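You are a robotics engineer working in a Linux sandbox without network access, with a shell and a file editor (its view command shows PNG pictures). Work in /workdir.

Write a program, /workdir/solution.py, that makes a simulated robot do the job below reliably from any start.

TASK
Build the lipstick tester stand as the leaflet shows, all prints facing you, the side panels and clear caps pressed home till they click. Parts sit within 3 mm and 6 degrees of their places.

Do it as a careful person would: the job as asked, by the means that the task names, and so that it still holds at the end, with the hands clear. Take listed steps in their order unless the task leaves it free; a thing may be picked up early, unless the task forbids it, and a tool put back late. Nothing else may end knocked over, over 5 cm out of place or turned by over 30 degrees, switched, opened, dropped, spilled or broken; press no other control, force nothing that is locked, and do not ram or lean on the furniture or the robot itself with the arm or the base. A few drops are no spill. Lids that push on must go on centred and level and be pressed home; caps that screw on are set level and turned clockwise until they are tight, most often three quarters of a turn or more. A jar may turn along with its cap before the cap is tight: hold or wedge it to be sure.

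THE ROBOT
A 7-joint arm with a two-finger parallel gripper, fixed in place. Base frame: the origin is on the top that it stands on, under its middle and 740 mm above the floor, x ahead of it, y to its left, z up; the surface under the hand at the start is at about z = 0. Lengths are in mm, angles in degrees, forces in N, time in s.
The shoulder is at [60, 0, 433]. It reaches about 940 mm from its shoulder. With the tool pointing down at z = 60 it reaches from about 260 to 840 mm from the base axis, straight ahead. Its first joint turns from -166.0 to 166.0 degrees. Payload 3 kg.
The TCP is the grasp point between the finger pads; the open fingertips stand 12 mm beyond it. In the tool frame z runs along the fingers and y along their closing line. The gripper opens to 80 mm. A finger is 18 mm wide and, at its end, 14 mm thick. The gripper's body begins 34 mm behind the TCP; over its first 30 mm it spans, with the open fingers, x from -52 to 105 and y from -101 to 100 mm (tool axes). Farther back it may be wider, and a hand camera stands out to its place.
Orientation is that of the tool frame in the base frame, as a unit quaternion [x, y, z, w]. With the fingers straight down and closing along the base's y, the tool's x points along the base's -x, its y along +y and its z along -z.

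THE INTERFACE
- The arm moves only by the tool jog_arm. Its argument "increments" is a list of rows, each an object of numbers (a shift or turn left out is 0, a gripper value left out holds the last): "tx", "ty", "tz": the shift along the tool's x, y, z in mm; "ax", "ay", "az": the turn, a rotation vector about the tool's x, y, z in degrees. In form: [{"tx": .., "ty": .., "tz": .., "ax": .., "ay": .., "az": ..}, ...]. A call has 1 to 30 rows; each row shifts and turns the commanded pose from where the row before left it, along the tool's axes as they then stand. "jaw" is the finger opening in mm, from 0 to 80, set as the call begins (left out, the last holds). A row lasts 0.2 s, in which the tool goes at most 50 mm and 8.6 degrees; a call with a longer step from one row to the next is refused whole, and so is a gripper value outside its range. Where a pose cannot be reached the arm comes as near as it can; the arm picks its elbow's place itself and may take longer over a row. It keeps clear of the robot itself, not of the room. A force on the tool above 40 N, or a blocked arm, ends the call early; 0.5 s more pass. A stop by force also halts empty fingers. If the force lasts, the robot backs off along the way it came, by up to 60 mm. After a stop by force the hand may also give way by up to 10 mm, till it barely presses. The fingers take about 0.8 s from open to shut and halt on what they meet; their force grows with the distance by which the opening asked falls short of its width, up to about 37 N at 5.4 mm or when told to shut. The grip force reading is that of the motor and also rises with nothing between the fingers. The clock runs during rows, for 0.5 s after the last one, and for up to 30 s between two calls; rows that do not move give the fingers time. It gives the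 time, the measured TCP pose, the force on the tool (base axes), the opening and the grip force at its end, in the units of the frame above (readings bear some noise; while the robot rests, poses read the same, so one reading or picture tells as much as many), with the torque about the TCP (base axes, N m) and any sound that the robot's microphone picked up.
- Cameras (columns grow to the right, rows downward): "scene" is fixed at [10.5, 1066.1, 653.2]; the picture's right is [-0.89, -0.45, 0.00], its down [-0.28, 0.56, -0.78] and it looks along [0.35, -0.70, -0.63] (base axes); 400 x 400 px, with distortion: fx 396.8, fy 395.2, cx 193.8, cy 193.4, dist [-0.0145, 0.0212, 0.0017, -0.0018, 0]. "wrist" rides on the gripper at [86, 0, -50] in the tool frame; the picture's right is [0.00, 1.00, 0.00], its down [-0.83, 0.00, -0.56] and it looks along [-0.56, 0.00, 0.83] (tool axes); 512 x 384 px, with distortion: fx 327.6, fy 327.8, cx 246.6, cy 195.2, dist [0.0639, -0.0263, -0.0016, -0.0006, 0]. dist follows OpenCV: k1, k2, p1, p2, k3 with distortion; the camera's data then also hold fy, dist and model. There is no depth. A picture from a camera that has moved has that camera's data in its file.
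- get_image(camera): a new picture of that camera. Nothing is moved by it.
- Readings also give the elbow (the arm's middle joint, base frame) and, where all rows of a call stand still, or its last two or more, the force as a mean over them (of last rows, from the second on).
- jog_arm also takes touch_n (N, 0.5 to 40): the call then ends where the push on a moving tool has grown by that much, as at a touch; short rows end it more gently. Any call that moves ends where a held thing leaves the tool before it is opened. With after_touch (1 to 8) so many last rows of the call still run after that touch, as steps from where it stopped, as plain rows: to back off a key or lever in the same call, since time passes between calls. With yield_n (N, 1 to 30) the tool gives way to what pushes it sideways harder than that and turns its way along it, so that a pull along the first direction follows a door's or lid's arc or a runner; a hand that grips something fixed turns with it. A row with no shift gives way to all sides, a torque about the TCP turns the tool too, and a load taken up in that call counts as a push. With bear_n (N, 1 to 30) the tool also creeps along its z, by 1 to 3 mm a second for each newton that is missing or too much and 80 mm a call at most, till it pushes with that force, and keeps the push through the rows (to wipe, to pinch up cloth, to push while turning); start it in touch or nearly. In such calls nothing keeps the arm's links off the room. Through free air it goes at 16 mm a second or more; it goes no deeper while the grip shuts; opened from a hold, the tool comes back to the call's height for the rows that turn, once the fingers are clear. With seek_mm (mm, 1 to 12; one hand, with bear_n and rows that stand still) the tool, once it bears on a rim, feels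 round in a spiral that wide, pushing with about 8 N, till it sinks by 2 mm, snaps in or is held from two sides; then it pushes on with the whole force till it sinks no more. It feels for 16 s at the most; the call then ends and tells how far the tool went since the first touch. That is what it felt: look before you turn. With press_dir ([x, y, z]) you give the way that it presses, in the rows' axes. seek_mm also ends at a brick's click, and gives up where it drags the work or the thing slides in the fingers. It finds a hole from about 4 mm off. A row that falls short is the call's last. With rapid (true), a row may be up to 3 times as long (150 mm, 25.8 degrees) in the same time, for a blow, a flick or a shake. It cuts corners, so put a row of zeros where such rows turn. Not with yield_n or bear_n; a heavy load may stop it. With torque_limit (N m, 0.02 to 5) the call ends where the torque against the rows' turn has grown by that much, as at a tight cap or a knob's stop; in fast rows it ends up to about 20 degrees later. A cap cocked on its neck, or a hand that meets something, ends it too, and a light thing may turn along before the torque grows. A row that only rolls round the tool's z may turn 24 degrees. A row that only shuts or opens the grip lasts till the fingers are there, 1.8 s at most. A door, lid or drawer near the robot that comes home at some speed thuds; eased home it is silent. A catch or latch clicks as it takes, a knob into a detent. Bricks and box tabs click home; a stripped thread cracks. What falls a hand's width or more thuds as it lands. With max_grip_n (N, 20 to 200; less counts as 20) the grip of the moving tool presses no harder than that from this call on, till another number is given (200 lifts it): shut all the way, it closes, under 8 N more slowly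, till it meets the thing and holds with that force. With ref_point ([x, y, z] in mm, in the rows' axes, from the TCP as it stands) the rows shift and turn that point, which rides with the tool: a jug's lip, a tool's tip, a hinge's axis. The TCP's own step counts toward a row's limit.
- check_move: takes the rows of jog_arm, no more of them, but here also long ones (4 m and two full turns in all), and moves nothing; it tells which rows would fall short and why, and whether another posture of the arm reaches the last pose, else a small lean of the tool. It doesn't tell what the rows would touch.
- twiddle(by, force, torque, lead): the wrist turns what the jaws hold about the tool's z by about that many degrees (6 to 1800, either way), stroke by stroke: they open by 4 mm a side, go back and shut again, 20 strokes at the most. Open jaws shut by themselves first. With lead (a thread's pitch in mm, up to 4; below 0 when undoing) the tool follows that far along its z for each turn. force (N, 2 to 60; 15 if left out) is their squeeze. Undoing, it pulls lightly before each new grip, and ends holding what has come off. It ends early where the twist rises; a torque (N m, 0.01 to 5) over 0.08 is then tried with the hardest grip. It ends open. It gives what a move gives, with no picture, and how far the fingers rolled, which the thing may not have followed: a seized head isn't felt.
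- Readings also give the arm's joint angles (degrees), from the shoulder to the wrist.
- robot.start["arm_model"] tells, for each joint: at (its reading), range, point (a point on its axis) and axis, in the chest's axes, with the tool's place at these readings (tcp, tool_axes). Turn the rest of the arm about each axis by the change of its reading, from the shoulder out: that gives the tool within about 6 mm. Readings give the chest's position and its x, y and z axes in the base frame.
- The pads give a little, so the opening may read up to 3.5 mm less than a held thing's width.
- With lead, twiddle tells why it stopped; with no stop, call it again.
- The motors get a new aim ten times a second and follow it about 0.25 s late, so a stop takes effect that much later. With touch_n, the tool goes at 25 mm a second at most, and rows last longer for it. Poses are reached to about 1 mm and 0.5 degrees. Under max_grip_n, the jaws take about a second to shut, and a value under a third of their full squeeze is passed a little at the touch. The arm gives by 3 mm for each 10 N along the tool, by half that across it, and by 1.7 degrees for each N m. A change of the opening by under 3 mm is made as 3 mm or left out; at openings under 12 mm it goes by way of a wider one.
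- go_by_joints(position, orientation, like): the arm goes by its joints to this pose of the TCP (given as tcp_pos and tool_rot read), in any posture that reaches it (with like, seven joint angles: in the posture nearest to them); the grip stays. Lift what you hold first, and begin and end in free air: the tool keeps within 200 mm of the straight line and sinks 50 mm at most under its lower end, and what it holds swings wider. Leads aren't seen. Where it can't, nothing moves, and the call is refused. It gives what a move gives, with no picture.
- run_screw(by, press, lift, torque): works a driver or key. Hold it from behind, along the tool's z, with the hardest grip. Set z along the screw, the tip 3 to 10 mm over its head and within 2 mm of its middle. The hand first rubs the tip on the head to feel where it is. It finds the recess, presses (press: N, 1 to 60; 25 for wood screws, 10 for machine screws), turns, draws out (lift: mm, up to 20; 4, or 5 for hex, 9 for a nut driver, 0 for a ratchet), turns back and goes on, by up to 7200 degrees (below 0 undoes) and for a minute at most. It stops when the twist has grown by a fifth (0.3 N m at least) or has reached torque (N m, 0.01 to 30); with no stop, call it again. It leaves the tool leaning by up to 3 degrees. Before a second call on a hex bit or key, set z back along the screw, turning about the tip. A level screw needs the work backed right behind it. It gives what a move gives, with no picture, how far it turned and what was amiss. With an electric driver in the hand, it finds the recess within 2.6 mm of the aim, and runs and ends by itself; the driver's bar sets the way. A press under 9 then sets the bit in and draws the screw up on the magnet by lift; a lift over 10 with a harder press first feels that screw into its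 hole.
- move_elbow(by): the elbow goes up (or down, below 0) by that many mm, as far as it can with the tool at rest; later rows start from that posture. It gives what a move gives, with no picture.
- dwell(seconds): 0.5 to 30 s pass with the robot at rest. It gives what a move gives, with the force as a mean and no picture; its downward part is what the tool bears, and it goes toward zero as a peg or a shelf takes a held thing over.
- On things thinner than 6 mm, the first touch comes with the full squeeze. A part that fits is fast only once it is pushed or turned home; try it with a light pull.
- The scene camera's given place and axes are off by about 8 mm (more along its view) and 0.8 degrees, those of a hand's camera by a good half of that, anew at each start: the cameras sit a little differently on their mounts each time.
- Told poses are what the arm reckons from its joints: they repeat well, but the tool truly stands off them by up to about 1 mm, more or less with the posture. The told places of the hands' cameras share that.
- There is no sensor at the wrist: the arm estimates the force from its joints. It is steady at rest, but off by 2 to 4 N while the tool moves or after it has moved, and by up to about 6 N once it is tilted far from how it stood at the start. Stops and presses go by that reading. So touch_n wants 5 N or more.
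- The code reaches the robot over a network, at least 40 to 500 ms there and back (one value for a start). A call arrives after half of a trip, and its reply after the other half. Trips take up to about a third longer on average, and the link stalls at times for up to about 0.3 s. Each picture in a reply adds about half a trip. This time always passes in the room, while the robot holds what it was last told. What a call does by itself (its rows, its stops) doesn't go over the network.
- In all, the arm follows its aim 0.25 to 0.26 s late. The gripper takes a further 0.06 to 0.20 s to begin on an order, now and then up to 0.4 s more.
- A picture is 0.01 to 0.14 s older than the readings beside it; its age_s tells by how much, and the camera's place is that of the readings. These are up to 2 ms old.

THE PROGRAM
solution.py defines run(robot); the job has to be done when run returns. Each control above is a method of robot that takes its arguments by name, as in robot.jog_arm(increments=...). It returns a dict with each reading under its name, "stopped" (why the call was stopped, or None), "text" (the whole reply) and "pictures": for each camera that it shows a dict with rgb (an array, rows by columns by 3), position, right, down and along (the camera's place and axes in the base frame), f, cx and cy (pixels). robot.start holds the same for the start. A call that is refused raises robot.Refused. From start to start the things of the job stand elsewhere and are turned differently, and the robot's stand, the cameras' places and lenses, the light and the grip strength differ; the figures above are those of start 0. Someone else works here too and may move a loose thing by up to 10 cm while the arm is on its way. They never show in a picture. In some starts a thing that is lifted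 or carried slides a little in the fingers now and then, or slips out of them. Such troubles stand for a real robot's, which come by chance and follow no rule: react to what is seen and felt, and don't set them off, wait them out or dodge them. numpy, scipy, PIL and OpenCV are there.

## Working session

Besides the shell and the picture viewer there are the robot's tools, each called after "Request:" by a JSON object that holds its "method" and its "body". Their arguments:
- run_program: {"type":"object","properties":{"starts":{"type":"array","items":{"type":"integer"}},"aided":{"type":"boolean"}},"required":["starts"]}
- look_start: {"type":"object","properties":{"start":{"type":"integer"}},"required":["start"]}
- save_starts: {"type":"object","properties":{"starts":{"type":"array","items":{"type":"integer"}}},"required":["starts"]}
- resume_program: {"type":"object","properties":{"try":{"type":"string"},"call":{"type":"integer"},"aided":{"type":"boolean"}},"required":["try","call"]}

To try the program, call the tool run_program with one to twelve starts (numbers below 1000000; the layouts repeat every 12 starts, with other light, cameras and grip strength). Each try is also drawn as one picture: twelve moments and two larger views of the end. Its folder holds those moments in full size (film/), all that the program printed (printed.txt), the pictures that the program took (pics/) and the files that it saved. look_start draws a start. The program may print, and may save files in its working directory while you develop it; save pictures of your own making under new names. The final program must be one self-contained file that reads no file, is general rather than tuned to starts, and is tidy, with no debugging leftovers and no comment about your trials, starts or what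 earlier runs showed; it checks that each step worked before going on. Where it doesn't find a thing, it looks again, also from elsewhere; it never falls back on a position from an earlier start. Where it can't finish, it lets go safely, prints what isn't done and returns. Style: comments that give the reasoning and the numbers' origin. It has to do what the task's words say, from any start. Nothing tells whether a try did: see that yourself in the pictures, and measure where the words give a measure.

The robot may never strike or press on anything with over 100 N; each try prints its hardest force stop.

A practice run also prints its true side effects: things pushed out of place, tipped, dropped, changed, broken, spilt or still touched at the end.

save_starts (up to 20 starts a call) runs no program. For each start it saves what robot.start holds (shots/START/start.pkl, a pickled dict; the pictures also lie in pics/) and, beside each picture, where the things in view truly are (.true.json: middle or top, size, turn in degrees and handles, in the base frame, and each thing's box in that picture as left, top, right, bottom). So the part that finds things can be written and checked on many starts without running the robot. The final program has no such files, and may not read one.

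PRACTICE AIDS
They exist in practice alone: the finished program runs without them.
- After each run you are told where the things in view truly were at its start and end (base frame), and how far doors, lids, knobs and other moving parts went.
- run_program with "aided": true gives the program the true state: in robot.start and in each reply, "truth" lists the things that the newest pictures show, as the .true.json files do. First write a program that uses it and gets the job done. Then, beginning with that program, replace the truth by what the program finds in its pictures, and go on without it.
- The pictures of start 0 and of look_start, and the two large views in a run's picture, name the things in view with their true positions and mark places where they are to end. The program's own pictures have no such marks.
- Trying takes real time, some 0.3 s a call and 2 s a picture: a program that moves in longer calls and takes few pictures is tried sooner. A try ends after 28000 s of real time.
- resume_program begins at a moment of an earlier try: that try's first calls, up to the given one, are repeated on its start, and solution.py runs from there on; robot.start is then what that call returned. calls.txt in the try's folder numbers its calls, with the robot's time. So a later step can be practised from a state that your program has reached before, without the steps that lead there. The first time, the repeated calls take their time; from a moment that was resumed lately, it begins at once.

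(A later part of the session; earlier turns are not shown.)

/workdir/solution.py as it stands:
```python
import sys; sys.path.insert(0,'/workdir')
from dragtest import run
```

```bash
cd /workdir && cp core.py solution.py && timeout 570 python3 t72.py violet,sand,ruby,peony 1
```

```text
96
59.81553077697754
('violet', 0, 0) 0:uS0 1:S0 2^:S0 3:S8 4:S0 5:S0 6:S0 7:S0 8:S0 9:S0 10:S0 11:S5
('violet', 0, 1) 0:uS0 1:!!X 2^:!!X 3:rS1 4^:rS1 5:rS1 6:rS1 7:!!X 8:rS1 9^:!!X 10:rS1 11^:!!X
('sand', 2, 0) 0:S0 1:S0 2:S0 3:S0 4:S0 5:!!X 6^:S0 7:S0 8^:S0 9:S0 10^:S0 11:S0
('sand', 2, 1) 0:!!X 1:!!X 2:rS1 3:rS1 4:S1 5^:!!X 6:rS1 7:rS1 8^:!!X 9^:!!X 10:!!X 11:rS1
('ruby', 0, 0) 0:S0 1:S0 2:S0 3:S0 4:S0 5:S0 6:S0 7:S0 8:S0 9:S0 10:S0 11:S0
('ruby', 0, 1) 0:rS1 1:!!X 2:rS1 3:rS2 4:rS1 5:rS1 6:S3 7^:!rS1 8:rS1 9:rS1 10:S3 11:S1
('peony', 2, 0) 0:S0 1:S0 2:S1 3:S0 4:S0 5^:S2 6:S0 7:S0 8:S0 9:S0 10^:S1 11:S0
('peony', 2, 1) 0^:rS1 1:rS1 2:rS1 3:S3 4:!!X 5^:!!X 6:uS0 7:rS1 8^:!!X 9:S3 10:!!X 11^:!!X
```

```bash
cd /workdir && cmp core.py solution.py && wc -l solution.py && awk 'length>120' solution.py | wc -l && python3 -m pyflakes solution.py 2>&1 | head; ls runs 2>/dev/null | tail -3; ls
```

```text
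2076 solution.py
0
python3.13: No module named pyflakes
064_start105
065_start101
065_start105
__pycache__
bak57
bak61
build.sh
cal0.npy
cal0.py
calall.py
calib.pkl
capdata.pkl
capdata.py
capf.pkl
capf.py
capg.py
caps.pkl
capview.py
cardtest.py
cardtest2.py
cardtest3.py
col.pkl
collect.py
core.py
core_final1.py
core_final2.py
crop.py
crops.py
data.py
dev.py
dragtest.py
droptest.py
e1.py
e10.py
e11.py
e12.py
e13.py
e14.py
e2.py
e3.py
e4.py
e5.py
e6.py
e7.py
e8.py
e9.py
ed.py
ex.py
gain.pkl
geo.py
gmm.py
kin.py
lg.py
lib0.py
lip.pkl
lipdata.py
m1.py
nw.py
ov.py
pics
pushtest.py
racktest.py
replay.py
runs
sheet.py
sheet2.py
shots
show.py
sim.py
simall.txt
simtr
sol_tracer.py
solution.py
src
src_bak_0250
st2.py
start0
stats.pkl
stats.py
t1.py
t10.py
t11.py
t12.py
t13.py
t14.py
t15.py
t16.py
t17.py
t18.py
t19.py
t2.py
t20.py
t21.py
t22.py
t23.py
t24.py
t25.py
t26.py
t27.py
t28.py
t29.py
t3.py
t30.py
t31.py
t32.py
t33.py
t34.py
t35.py
t36.py
t37.py
t38.py
t39.py
t4.py
t40.py
t41.py
t42.py
t43.py
t44.py
t45.py
t46.py
t47.py
t48.py
t49.py
t5.py
t50.py
t51.py
t52.py
t53.py
t54.py
t6.py
t60.py
t61.py
t62.py
t63.py
t64.py
t65.py
t66.py
t67.py
t68.py
t69.py
t7.py
t70.py
t71.py
t72.py
t73.py
t74.py
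t8.pkl
t8.py
t9.py
tab.py
tr.sh
tracer.py
v
why.py
why.sh
```

Request:
{"method": "run_program", "body": {"starts": [108,109,110,111,112,113,114,115]}}

```text
start 108: the program ran to its end; ended at 1256 s after 705 calls; force stops 0; side effects: none; picture: runs/066_start108/film.png
truly, at the start (base frame, mm): lipstick stand plinth middle [381.0, 347.0, 10.0], turned -90.0 degrees; white tier bar middle [198.0, 327.0, 9.0], turned -88.0 degrees; ruby tester lipstick middle [164.0, 555.0, 38.0], turned 131.0 degrees; coral tester lipstick middle [135.0, 652.0, 38.0], turned 151.0 degrees; peony tester lipstick middle [482.0, 523.0, 38.0], turned -24.0 degrees; grey tier bar middle [255.0, 350.0, 9.0], turned -90.0 degrees; violet tester lipstick middle [76.0, 707.0, 38.0], turned 88.0 degrees; cocoa tester lipstick middle [434.0, 535.0, 38.0], turned 35.0 degrees; sand tester lipstick middle [280.0, 711.0, 38.0], turned -133.0 degrees; header card middle [383.0, 53.0, 104.0], turned -91.0 degrees; applicator pot middle [141.0, 489.0, 27.0], turned 25.0 degrees; stepped side panel middle [277.0, 96.0, 58.0], turned -91.0 degrees; stepped side panel middle [275.0, 16.0, 58.0], turned -91.0 degrees; clear lipstick cap middle [130.0, 401.0, 11.0], turned 172.0 degrees; clear lipstick cap middle [482.0, 402.0, 11.0], turned -71.0 degrees; clear lipstick cap middle [534.0, 572.0, 11.0], turned -161.0 degrees
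truly, at the end (base frame, mm): lipstick stand plinth middle [381.0, 347.0, 10.0], turned -90.0 degrees; white tier bar middle [341.0, 376.0, 43.0], turned -90.0 degrees; ruby tester lipstick middle [342.0, 431.0, 76.0], turned 160.0 degrees; coral tester lipstick middle [341.0, 376.0, 76.0], turned -179.0 degrees; peony tester lipstick middle [341.0, 321.0, 76.0], turned 174.0 degrees; grey tier bar middle [397.0, 376.0, 79.0], turned -90.0 degrees; violet tester lipstick middle [398.0, 431.0, 112.0], turned 68.0 degrees; cocoa tester lipstick middle [398.0, 376.0, 112.0], turned 114.0 degrees; sand tester lipstick middle [397.0, 321.0, 112.0], turned -151.0 degrees; header card middle [443.0, 376.0, 106.0], turned -90.0 degrees; applicator pot middle [354.0, 235.0, 37.0], turned -13.0 degrees; stepped side panel middle [369.0, 470.0, 50.0], turned -90.0 degrees; stepped side panel middle [369.0, 280.0, 50.0], turned -90.0 degrees; clear lipstick cap middle [398.0, 431.0, 132.0], turned 58.0 degrees; clear lipstick cap middle [342.0, 431.0, 96.0], turned 73.0 degrees; clear lipstick cap middle [341.0, 376.0, 96.0], turned -151.0 degrees
Looking again: the cap is not where it should be.
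The stand is built.

start 109: the program ran to its end; ended at 1329 s after 771 calls; force stops 0; side effects: none; picture: runs/066_start109/film.png
truly, at the start (base frame, mm): lipstick stand plinth middle [585.0, 46.0, 10.0], turned -135.0 degrees; white tier bar middle [383.0, 232.0, 9.0], turned -18.0 degrees; ruby tester lipstick middle [594.0, 228.0, 38.0], turned 79.0 degrees; coral tester lipstick middle [700.0, -1.0, 38.0], turned -9.0 degrees; peony tester lipstick middle [836.0, 217.0, 38.0], turned -93.0 degrees; grey tier bar middle [480.0, 121.0, 9.0], turned -135.0 degrees; violet tester lipstick middle [457.0, 391.0, 38.0], turned -144.0 degrees; cocoa tester lipstick middle [492.0, 296.0, 38.0], turned -35.0 degrees; sand tester lipstick middle [885.0, 266.0, 38.0], turned -69.0 degrees; header card middle [394.0, -154.0, 104.0], turned -136.0 degrees; applicator pot middle [316.0, 126.0, 27.0], turned 99.0 degrees; stepped side panel middle [350.0, -49.0, 58.0], turned -136.0 degrees; stepped side panel middle [292.0, -104.0, 58.0], turned -136.0 degrees; clear lipstick cap middle [548.0, 260.0, 11.0], turned 43.0 degrees; clear lipstick cap middle [505.0, 451.0, 11.0], turned -152.0 degrees; clear lipstick cap middle [579.0, 435.0, 11.0], turned -147.0 degrees
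truly, at the end (base frame, mm): lipstick stand plinth middle [585.0, 46.0, 10.0], turned -135.0 degrees; white tier bar middle [577.0, 95.0, 43.0], turned -135.0 degrees; ruby tester lipstick middle [616.0, 134.0, 76.0], turned 167.0 degrees; coral tester lipstick middle [578.0, 94.0, 76.0], turned -16.0 degrees; peony tester lipstick middle [539.0, 56.0, 76.0], turned -109.0 degrees; grey tier bar middle [617.0, 55.0, 79.0], turned -135.0 degrees; violet tester lipstick middle [656.0, 93.0, 112.0], turned -170.0 degrees; cocoa tester lipstick middle [618.0, 55.0, 112.0], turned -67.0 degrees; sand tester lipstick middle [579.0, 16.0, 112.0], turned -83.0 degrees; header card middle [648.0, 23.0, 106.0], turned -135.0 degrees; applicator pot middle [487.0, -14.0, 37.0], turned 6.0 degrees; stepped side panel middle [664.0, 142.0, 50.0], turned -135.0 degrees; stepped side panel middle [530.0, 8.0, 50.0], turned -135.0 degrees; clear lipstick cap middle [618.0, 55.0, 132.0], turned -73.0 degrees; clear lipstick cap middle [579.0, 16.0, 132.0], turned -62.0 degrees; clear lipstick cap middle [616.0, 134.0, 96.0], turned 41.0 degrees
Looking again: the cap is not where it should be.
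Trying again: no grasp of the cap has room.
Trying again: the card does not sit well.
The stand is built.

start 110: the program ran to its end; ended at 1149 s after 730 calls; force stops 0; side effects: none; picture: runs/066_start110/film.png
truly, at the start (base frame, mm): lipstick stand plinth middle [597.0, 91.0, 10.0], turned -141.0 degrees; white tier bar middle [460.0, 253.0, 9.0], turned -132.0 degrees; ruby tester lipstick middle [469.0, 470.0, 38.0], turned 7.0 degrees; coral tester lipstick middle [890.0, 231.0, 38.0], turned -159.0 degrees; peony tester lipstick middle [796.0, 230.0, 38.0], turned -130.0 degrees; grey tier bar middle [525.0, 202.0, 9.0], turned -130.0 degrees; violet tester lipstick middle [840.0, 273.0, 38.0], turned 134.0 degrees; cocoa tester lipstick middle [803.0, 179.0, 38.0], turned 31.0 degrees; sand tester lipstick middle [398.0, 314.0, 38.0], turned -55.0 degrees; header card middle [431.0, -134.0, 104.0], turned -137.0 degrees; applicator pot middle [323.0, 251.0, 27.0], turned 19.0 degrees; stepped side panel middle [388.0, -28.0, 58.0], turned -137.0 degrees; stepped side panel middle [329.0, -82.0, 58.0], turned -137.0 degrees; clear lipstick cap middle [546.0, 507.0, 11.0], turned 82.0 degrees; clear lipstick cap middle [612.0, 320.0, 11.0], turned 153.0 degrees; clear lipstick cap middle [619.0, 526.0, 11.0], turned -122.0 degrees
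truly, at the end (base frame, mm): lipstick stand plinth middle [597.0, 91.0, 10.0], turned -141.0 degrees; white tier bar middle [595.0, 140.0, 43.0], turned -141.0 degrees; ruby tester lipstick middle [638.0, 175.0, 76.0], turned -95.0 degrees; coral tester lipstick middle [595.0, 140.0, 76.0], turned -178.0 degrees; peony tester lipstick middle [552.0, 106.0, 76.0], turned -143.0 degrees; grey tier bar middle [630.0, 97.0, 79.0], turned -141.0 degrees; violet tester lipstick middle [673.0, 131.0, 112.0], turned -55.0 degrees; cocoa tester lipstick middle [631.0, 96.0, 112.0], turned -109.0 degrees; sand tester lipstick middle [588.0, 62.0, 112.0], turned -76.0 degrees; header card middle [659.0, 62.0, 106.0], turned -141.0 degrees; applicator pot middle [494.0, 42.0, 37.0], turned 18.0 degrees; stepped side panel middle [685.0, 179.0, 50.0], turned -141.0 degrees; stepped side panel middle [538.0, 58.0, 50.0], turned -141.0 degrees; clear lipstick cap middle [588.0, 62.0, 132.0], turned -52.0 degrees; clear lipstick cap middle [631.0, 96.0, 132.0], turned -38.0 degrees; clear lipstick cap middle [638.0, 175.0, 96.0], turned 24.0 degrees
Looking again: the cap is not where it should be.
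The stand is built.

start 111: the program ran to its end; ended at 1177 s after 709 calls; force stops 0; side effects: none; picture: runs/066_start111/film.png
truly, at the start (base frame, mm): lipstick stand plinth middle [349.0, -391.0, 10.0], turned -180.0 degrees; white tier bar middle [331.0, -165.0, 9.0], turned 175.0 degrees; ruby tester lipstick middle [713.0, -215.0, 38.0], turned 89.0 degrees; coral tester lipstick middle [485.0, -237.0, 38.0], turned 149.0 degrees; peony tester lipstick middle [546.0, -178.0, 38.0], turned 90.0 degrees; grey tier bar middle [308.0, -252.0, 9.0], turned 178.0 degrees; violet tester lipstick middle [622.0, -468.0, 38.0], turned -132.0 degrees; cocoa tester lipstick middle [686.0, -534.0, 38.0], turned 87.0 degrees; sand tester lipstick middle [490.0, -123.0, 38.0], turned 171.0 degrees; header card middle [78.0, -364.0, 104.0], turned 179.0 degrees; applicator pot middle [177.0, -100.0, 27.0], turned 20.0 degrees; stepped side panel middle [119.0, -258.0, 58.0], turned 179.0 degrees; stepped side panel middle [39.0, -257.0, 58.0], turned 179.0 degrees; clear lipstick cap middle [732.0, -314.0, 11.0], turned -35.0 degrees; clear lipstick cap middle [541.0, -460.0, 11.0], turned 16.0 degrees; clear lipstick cap middle [613.0, -119.0, 11.0], turned 46.0 degrees
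truly, at the end (base frame, mm): lipstick stand plinth middle [349.0, -391.0, 10.0], turned -180.0 degrees; white tier bar middle [378.0, -352.0, 43.0], turned -180.0 degrees; ruby tester lipstick middle [433.0, -352.0, 76.0], turned -163.0 degrees; coral tester lipstick middle [378.0, -352.0, 76.0], turned -101.0 degrees; peony tester lipstick middle [324.0, -352.0, 76.0], turned -117.0 degrees; grey tier bar middle [378.0, -408.0, 79.0], turned -180.0 degrees; violet tester lipstick middle [433.0, -408.0, 112.0], turned -131.0 degrees; cocoa tester lipstick middle [378.0, -408.0, 112.0], turned -113.0 degrees; sand tester lipstick middle [324.0, -408.0, 112.0], turned 99.0 degrees; header card middle [378.0, -452.0, 106.0], turned -180.0 degrees; applicator pot middle [238.0, -365.0, 37.0], turned 44.0 degrees; stepped side panel middle [473.0, -379.0, 50.0], turned -180.0 degrees; stepped side panel middle [283.0, -380.0, 50.0], turned -180.0 degrees; clear lipstick cap middle [378.0, -352.0, 96.0], turned 106.0 degrees; clear lipstick cap middle [324.0, -408.0, 132.0], turned -119.0 degrees; clear lipstick cap middle [378.0, -408.0, 132.0], turned -92.0 degrees
The stand is built.

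start 112: the program ran to its end; ended at 1081 s after 669 calls; force stops 0; side effects: none; picture: runs/066_start112/film.png
truly, at the start (base frame, mm): lipstick stand plinth middle [578.0, 38.0, 10.0], turned -134.0 degrees; white tier bar middle [427.0, 191.0, 9.0], turned 50.0 degrees; ruby tester lipstick middle [776.0, 395.0, 38.0], turned 45.0 degrees; coral tester lipstick middle [904.0, 127.0, 38.0], turned -152.0 degrees; peony tester lipstick middle [835.0, 325.0, 38.0], turned -70.0 degrees; grey tier bar middle [319.0, 219.0, 9.0], turned 50.0 degrees; violet tester lipstick middle [387.0, 38.0, 38.0], turned 37.0 degrees; cocoa tester lipstick middle [525.0, 436.0, 38.0], turned -82.0 degrees; sand tester lipstick middle [436.0, 325.0, 38.0], turned 1.0 degrees; header card middle [437.0, -203.0, 104.0], turned -137.0 degrees; stepped side panel middle [394.0, -97.0, 58.0], turned -137.0 degrees; stepped side panel middle [335.0, -152.0, 58.0], turned -137.0 degrees; clear lipstick cap middle [582.0, 463.0, 11.0], turned -26.0 degrees; clear lipstick cap middle [653.0, 447.0, 11.0], turned -137.0 degrees; clear lipstick cap middle [530.0, 201.0, 11.0], turned -143.0 degrees; clear lipstick cap middle [481.0, 386.0, 11.0], turned 2.0 degrees
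truly, at the end (base frame, mm): lipstick stand plinth middle [578.0, 38.0, 10.0], turned -134.0 degrees; white tier bar middle [569.0, 87.0, 43.0], turned -134.0 degrees; ruby tester lipstick middle [608.0, 126.0, 76.0], turned -42.0 degrees; coral tester lipstick middle [570.0, 86.0, 76.0], turned -174.0 degrees; peony tester lipstick middle [531.0, 48.0, 76.0], turned -126.0 degrees; grey tier bar middle [610.0, 47.0, 79.0], turned -134.0 degrees; violet tester lipstick middle [648.0, 86.0, 112.0], turned 37.0 degrees; cocoa tester lipstick middle [610.0, 47.0, 112.0], turned -115.0 degrees; sand tester lipstick middle [572.0, 8.0, 112.0], turned -33.0 degrees; header card middle [641.0, 16.0, 106.0], turned -134.0 degrees; applicator pot middle [482.0, -23.0, 37.0], turned -92.0 degrees; stepped side panel middle [655.0, 135.0, 50.0], turned -134.0 degrees; stepped side panel middle [523.0, -1.0, 50.0], turned -134.0 degrees; clear lipstick cap middle [608.0, 126.0, 96.0], turned 61.0 degrees; clear lipstick cap middle [570.0, 86.0, 96.0], turned 137.0 degrees; clear lipstick cap middle [648.0, 86.0, 132.0], turned -38.0 degrees
Looking again: the cap is not where it should be.
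The stand is built.

start 113: the program ran to its end; ended at 1206 s after 697 calls; force stops 0; side effects: none; picture: runs/066_start113/film.png
truly, at the start (base frame, mm): lipstick stand plinth middle [409.0, 342.0, 10.0], turned -94.0 degrees; white tier bar middle [127.0, 394.0, 9.0], turned -141.0 degrees; ruby tester lipstick middle [473.0, 538.0, 38.0], turned -27.0 degrees; coral tester lipstick middle [555.0, 627.0, 38.0], turned -56.0 degrees; peony tester lipstick middle [359.0, 718.0, 38.0], turned -172.0 degrees; grey tier bar middle [269.0, 364.0, 9.0], turned -91.0 degrees; violet tester lipstick middle [480.0, 693.0, 38.0], turned -4.0 degrees; cocoa tester lipstick middle [204.0, 510.0, 38.0], turned -68.0 degrees; sand tester lipstick middle [511.0, 634.0, 38.0], turned 22.0 degrees; header card middle [432.0, 70.0, 104.0], turned -83.0 degrees; applicator pot middle [172.0, 248.0, 27.0], turned 54.0 degrees; stepped side panel middle [321.0, 97.0, 58.0], turned -83.0 degrees; stepped side panel middle [331.0, 17.0, 58.0], turned -83.0 degrees; clear lipstick cap middle [424.0, 577.0, 11.0], turned 95.0 degrees; clear lipstick cap middle [215.0, 732.0, 11.0], turned 85.0 degrees; clear lipstick cap middle [269.0, 714.0, 11.0], turned 53.0 degrees
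truly, at the end (base frame, mm): lipstick stand plinth middle [409.0, 342.0, 10.0], turned -94.0 degrees; white tier bar middle [371.0, 374.0, 43.0], turned -94.0 degrees; ruby tester lipstick middle [375.0, 429.0, 76.0], turned 127.0 degrees; coral tester lipstick middle [371.0, 374.0, 76.0], turned -28.0 degrees; peony tester lipstick middle [367.0, 320.0, 76.0], turned 162.0 degrees; grey tier bar middle [427.0, 370.0, 79.0], turned -94.0 degrees; violet tester lipstick middle [431.0, 425.0, 112.0], turned 140.0 degrees; cocoa tester lipstick middle [428.0, 370.0, 112.0], turned -94.0 degrees; sand tester lipstick middle [424.0, 315.0, 112.0], turned -123.0 degrees; header card middle [472.0, 367.0, 106.0], turned -94.0 degrees; applicator pot middle [374.0, 233.0, 37.0], turned -63.0 degrees; stepped side panel middle [405.0, 466.0, 50.0], turned -94.0 degrees; stepped side panel middle [392.0, 277.0, 50.0], turned -94.0 degrees; clear lipstick cap middle [424.0, 315.0, 132.0], turned -94.0 degrees; clear lipstick cap middle [371.0, 374.0, 96.0], turned 176.0 degrees; clear lipstick cap middle [375.0, 429.0, 96.0], turned 56.0 degrees
Looking again: the panel is not where it should be.
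Looking again: the cap is not where it should be.
The stand is built.

start 114: the program ran to its end; ended at 1087 s after 634 calls; force stops 0; side effects: none; picture: runs/066_start114/film.png
truly, at the start (base frame, mm): lipstick stand plinth middle [500.0, 33.0, 10.0], turned -135.0 degrees; white tier bar middle [398.0, 180.0, 9.0], turned -139.0 degrees; ruby tester lipstick middle [248.0, 182.0, 38.0], turned -3.0 degrees; coral tester lipstick middle [680.0, 154.0, 38.0], turned 99.0 degrees; peony tester lipstick middle [851.0, 152.0, 38.0], turned 9.0 degrees; grey tier bar middle [421.0, 121.0, 9.0], turned 44.0 degrees; violet tester lipstick middle [803.0, 226.0, 38.0], turned 98.0 degrees; cocoa tester lipstick middle [727.0, 331.0, 38.0], turned -37.0 degrees; sand tester lipstick middle [744.0, 214.0, 38.0], turned -45.0 degrees; header card middle [325.0, -186.0, 104.0], turned -140.0 degrees; applicator pot middle [210.0, 53.0, 27.0], turned 3.0 degrees; stepped side panel middle [287.0, -78.0, 58.0], turned -140.0 degrees; stepped side panel middle [226.0, -130.0, 58.0], turned -140.0 degrees; clear lipstick cap middle [364.0, 347.0, 11.0], turned -21.0 degrees; clear lipstick cap middle [546.0, 488.0, 11.0], turned -132.0 degrees; clear lipstick cap middle [429.0, 430.0, 11.0], turned -56.0 degrees
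truly, at the end (base frame, mm): lipstick stand plinth middle [500.0, 33.0, 10.0], turned -135.0 degrees; white tier bar middle [491.0, 83.0, 43.0], turned -135.0 degrees; ruby tester lipstick middle [531.0, 122.0, 76.0], turned 49.0 degrees; coral tester lipstick middle [492.0, 83.0, 76.0], turned -88.0 degrees; peony tester lipstick middle [453.0, 44.0, 76.0], turned 3.0 degrees; grey tier bar middle [532.0, 42.0, 79.0], turned -135.0 degrees; violet tester lipstick middle [571.0, 82.0, 112.0], turned -77.0 degrees; cocoa tester lipstick middle [532.0, 42.0, 112.0], turned 57.0 degrees; sand tester lipstick middle [494.0, 3.0, 112.0], turned 16.0 degrees; header card middle [563.0, 10.0, 106.0], turned -135.0 degrees; applicator pot middle [403.0, -26.0, 37.0], turned -150.0 degrees; stepped side panel middle [578.0, 129.0, 50.0], turned -135.0 degrees; stepped side panel middle [444.0, -5.0, 50.0], turned -135.0 degrees; clear lipstick cap middle [532.0, 42.0, 132.0], turned 137.0 degrees; clear lipstick cap middle [492.0, 83.0, 96.0], turned 135.0 degrees; clear lipstick cap middle [494.0, 3.0, 132.0], turned -73.0 degrees
Looking again: the white is not where it should be.
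The stand is built.

start 115: the program ran to its end; ended at 1354 s after 731 calls; force stops 0; side effects: none; picture: runs/066_start115/film.png
truly, at the start (base frame, mm): lipstick stand plinth middle [334.0, -370.0, 10.0], turned -180.0 degrees; white tier bar middle [363.0, -180.0, 9.0], turned 177.0 degrees; ruby tester lipstick middle [716.0, -413.0, 38.0], turned 45.0 degrees; coral tester lipstick middle [505.0, -468.0, 38.0], turned 179.0 degrees; peony tester lipstick middle [665.0, -546.0, 38.0], turned 161.0 degrees; grey tier bar middle [338.0, -258.0, 9.0], turned 179.0 degrees; violet tester lipstick middle [706.0, -140.0, 38.0], turned -160.0 degrees; cocoa tester lipstick middle [728.0, -191.0, 38.0], turned 140.0 degrees; sand tester lipstick middle [464.0, -108.0, 38.0], turned -170.0 degrees; header card middle [43.0, -389.0, 104.0], turned 180.0 degrees; applicator pot middle [181.0, -100.0, 27.0], turned 122.0 degrees; clear lipstick cap middle [725.0, -337.0, 11.0], turned 113.0 degrees; clear lipstick cap middle [614.0, -81.0, 11.0], turned 132.0 degrees; clear lipstick cap middle [424.0, -53.0, 11.0], turned -44.0 degrees; clear lipstick cap middle [596.0, -529.0, 11.0], turned 4.0 degrees; clear lipstick cap middle [486.0, -555.0, 11.0], turned -179.0 degrees
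truly, at the end (base frame, mm): lipstick stand plinth middle [332.0, -369.0, 10.0], turned -179.0 degrees; white tier bar middle [361.0, -329.0, 43.0], turned -179.0 degrees; ruby tester lipstick middle [416.0, -329.0, 76.0], turned 170.0 degrees; coral tester lipstick middle [361.0, -329.0, 76.0], turned -48.0 degrees; peony tester lipstick middle [306.0, -330.0, 76.0], turned 115.0 degrees; grey tier bar middle [362.0, -385.0, 79.0], turned -179.0 degrees; violet tester lipstick middle [417.0, -385.0, 112.0], turned 15.0 degrees; cocoa tester lipstick middle [361.0, -386.0, 112.0], turned -63.0 degrees; sand tester lipstick middle [307.0, -386.0, 112.0], turned 157.0 degrees; header card middle [361.0, -430.0, 106.0], turned -179.0 degrees; applicator pot middle [221.0, -344.0, 37.0], turned -56.0 degrees; stepped side panel middle [456.0, -355.0, 50.0], turned -179.0 degrees; stepped side panel middle [266.0, -358.0, 50.0], turned -179.0 degrees; clear lipstick cap middle [417.0, -385.0, 132.0], turned -29.0 degrees; clear lipstick cap middle [306.0, -330.0, 96.0], turned 166.0 degrees; clear lipstick cap middle [307.0, -386.0, 132.0], turned 76.0 degrees
Looking again: the cap is not where it should be.
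The stand is built.
```

```bash
cd /workdir && cp core.py core_final3.py && rm -rf bak66 && cp -r src bak66 && cat sheet.py && python3 sheet.py 066 108,109,110,111 2 && cp /tmp/sheet.png /tmp/sheetA.png && python3 sheet.py 066 112,113,114,115 2 && cp /tmp/sheet.png /tmp/sheetB.png
```

```text
import sys, glob, os
from PIL import Image, ImageDraw
run=sys.argv[1]; starts=sys.argv[2].split(',')
ims=[]
for s in starts:
    d=f'runs/{run}_start{s}/pics'
    w=sorted(glob.glob(d+'/*wrist.png'))[-1]
    im=Image.open(w).convert('RGB'); ImageDraw.Draw(im).text((5,5),f'{s} {os.path.basename(w)}',fill=(255,0,0))
    ims.append(im)
W,H=ims[0].size
cols=int(sys.argv[3]) if len(sys.argv)>3 else 4
rows=(len(ims)+cols-1)//cols
S=Image.new('RGB',(W*cols,H*rows))
for i,im in enumerate(ims): S.paste(im,((i%cols)*W,(i//cols)*H))
S.save('/tmp/sheet.png')
```

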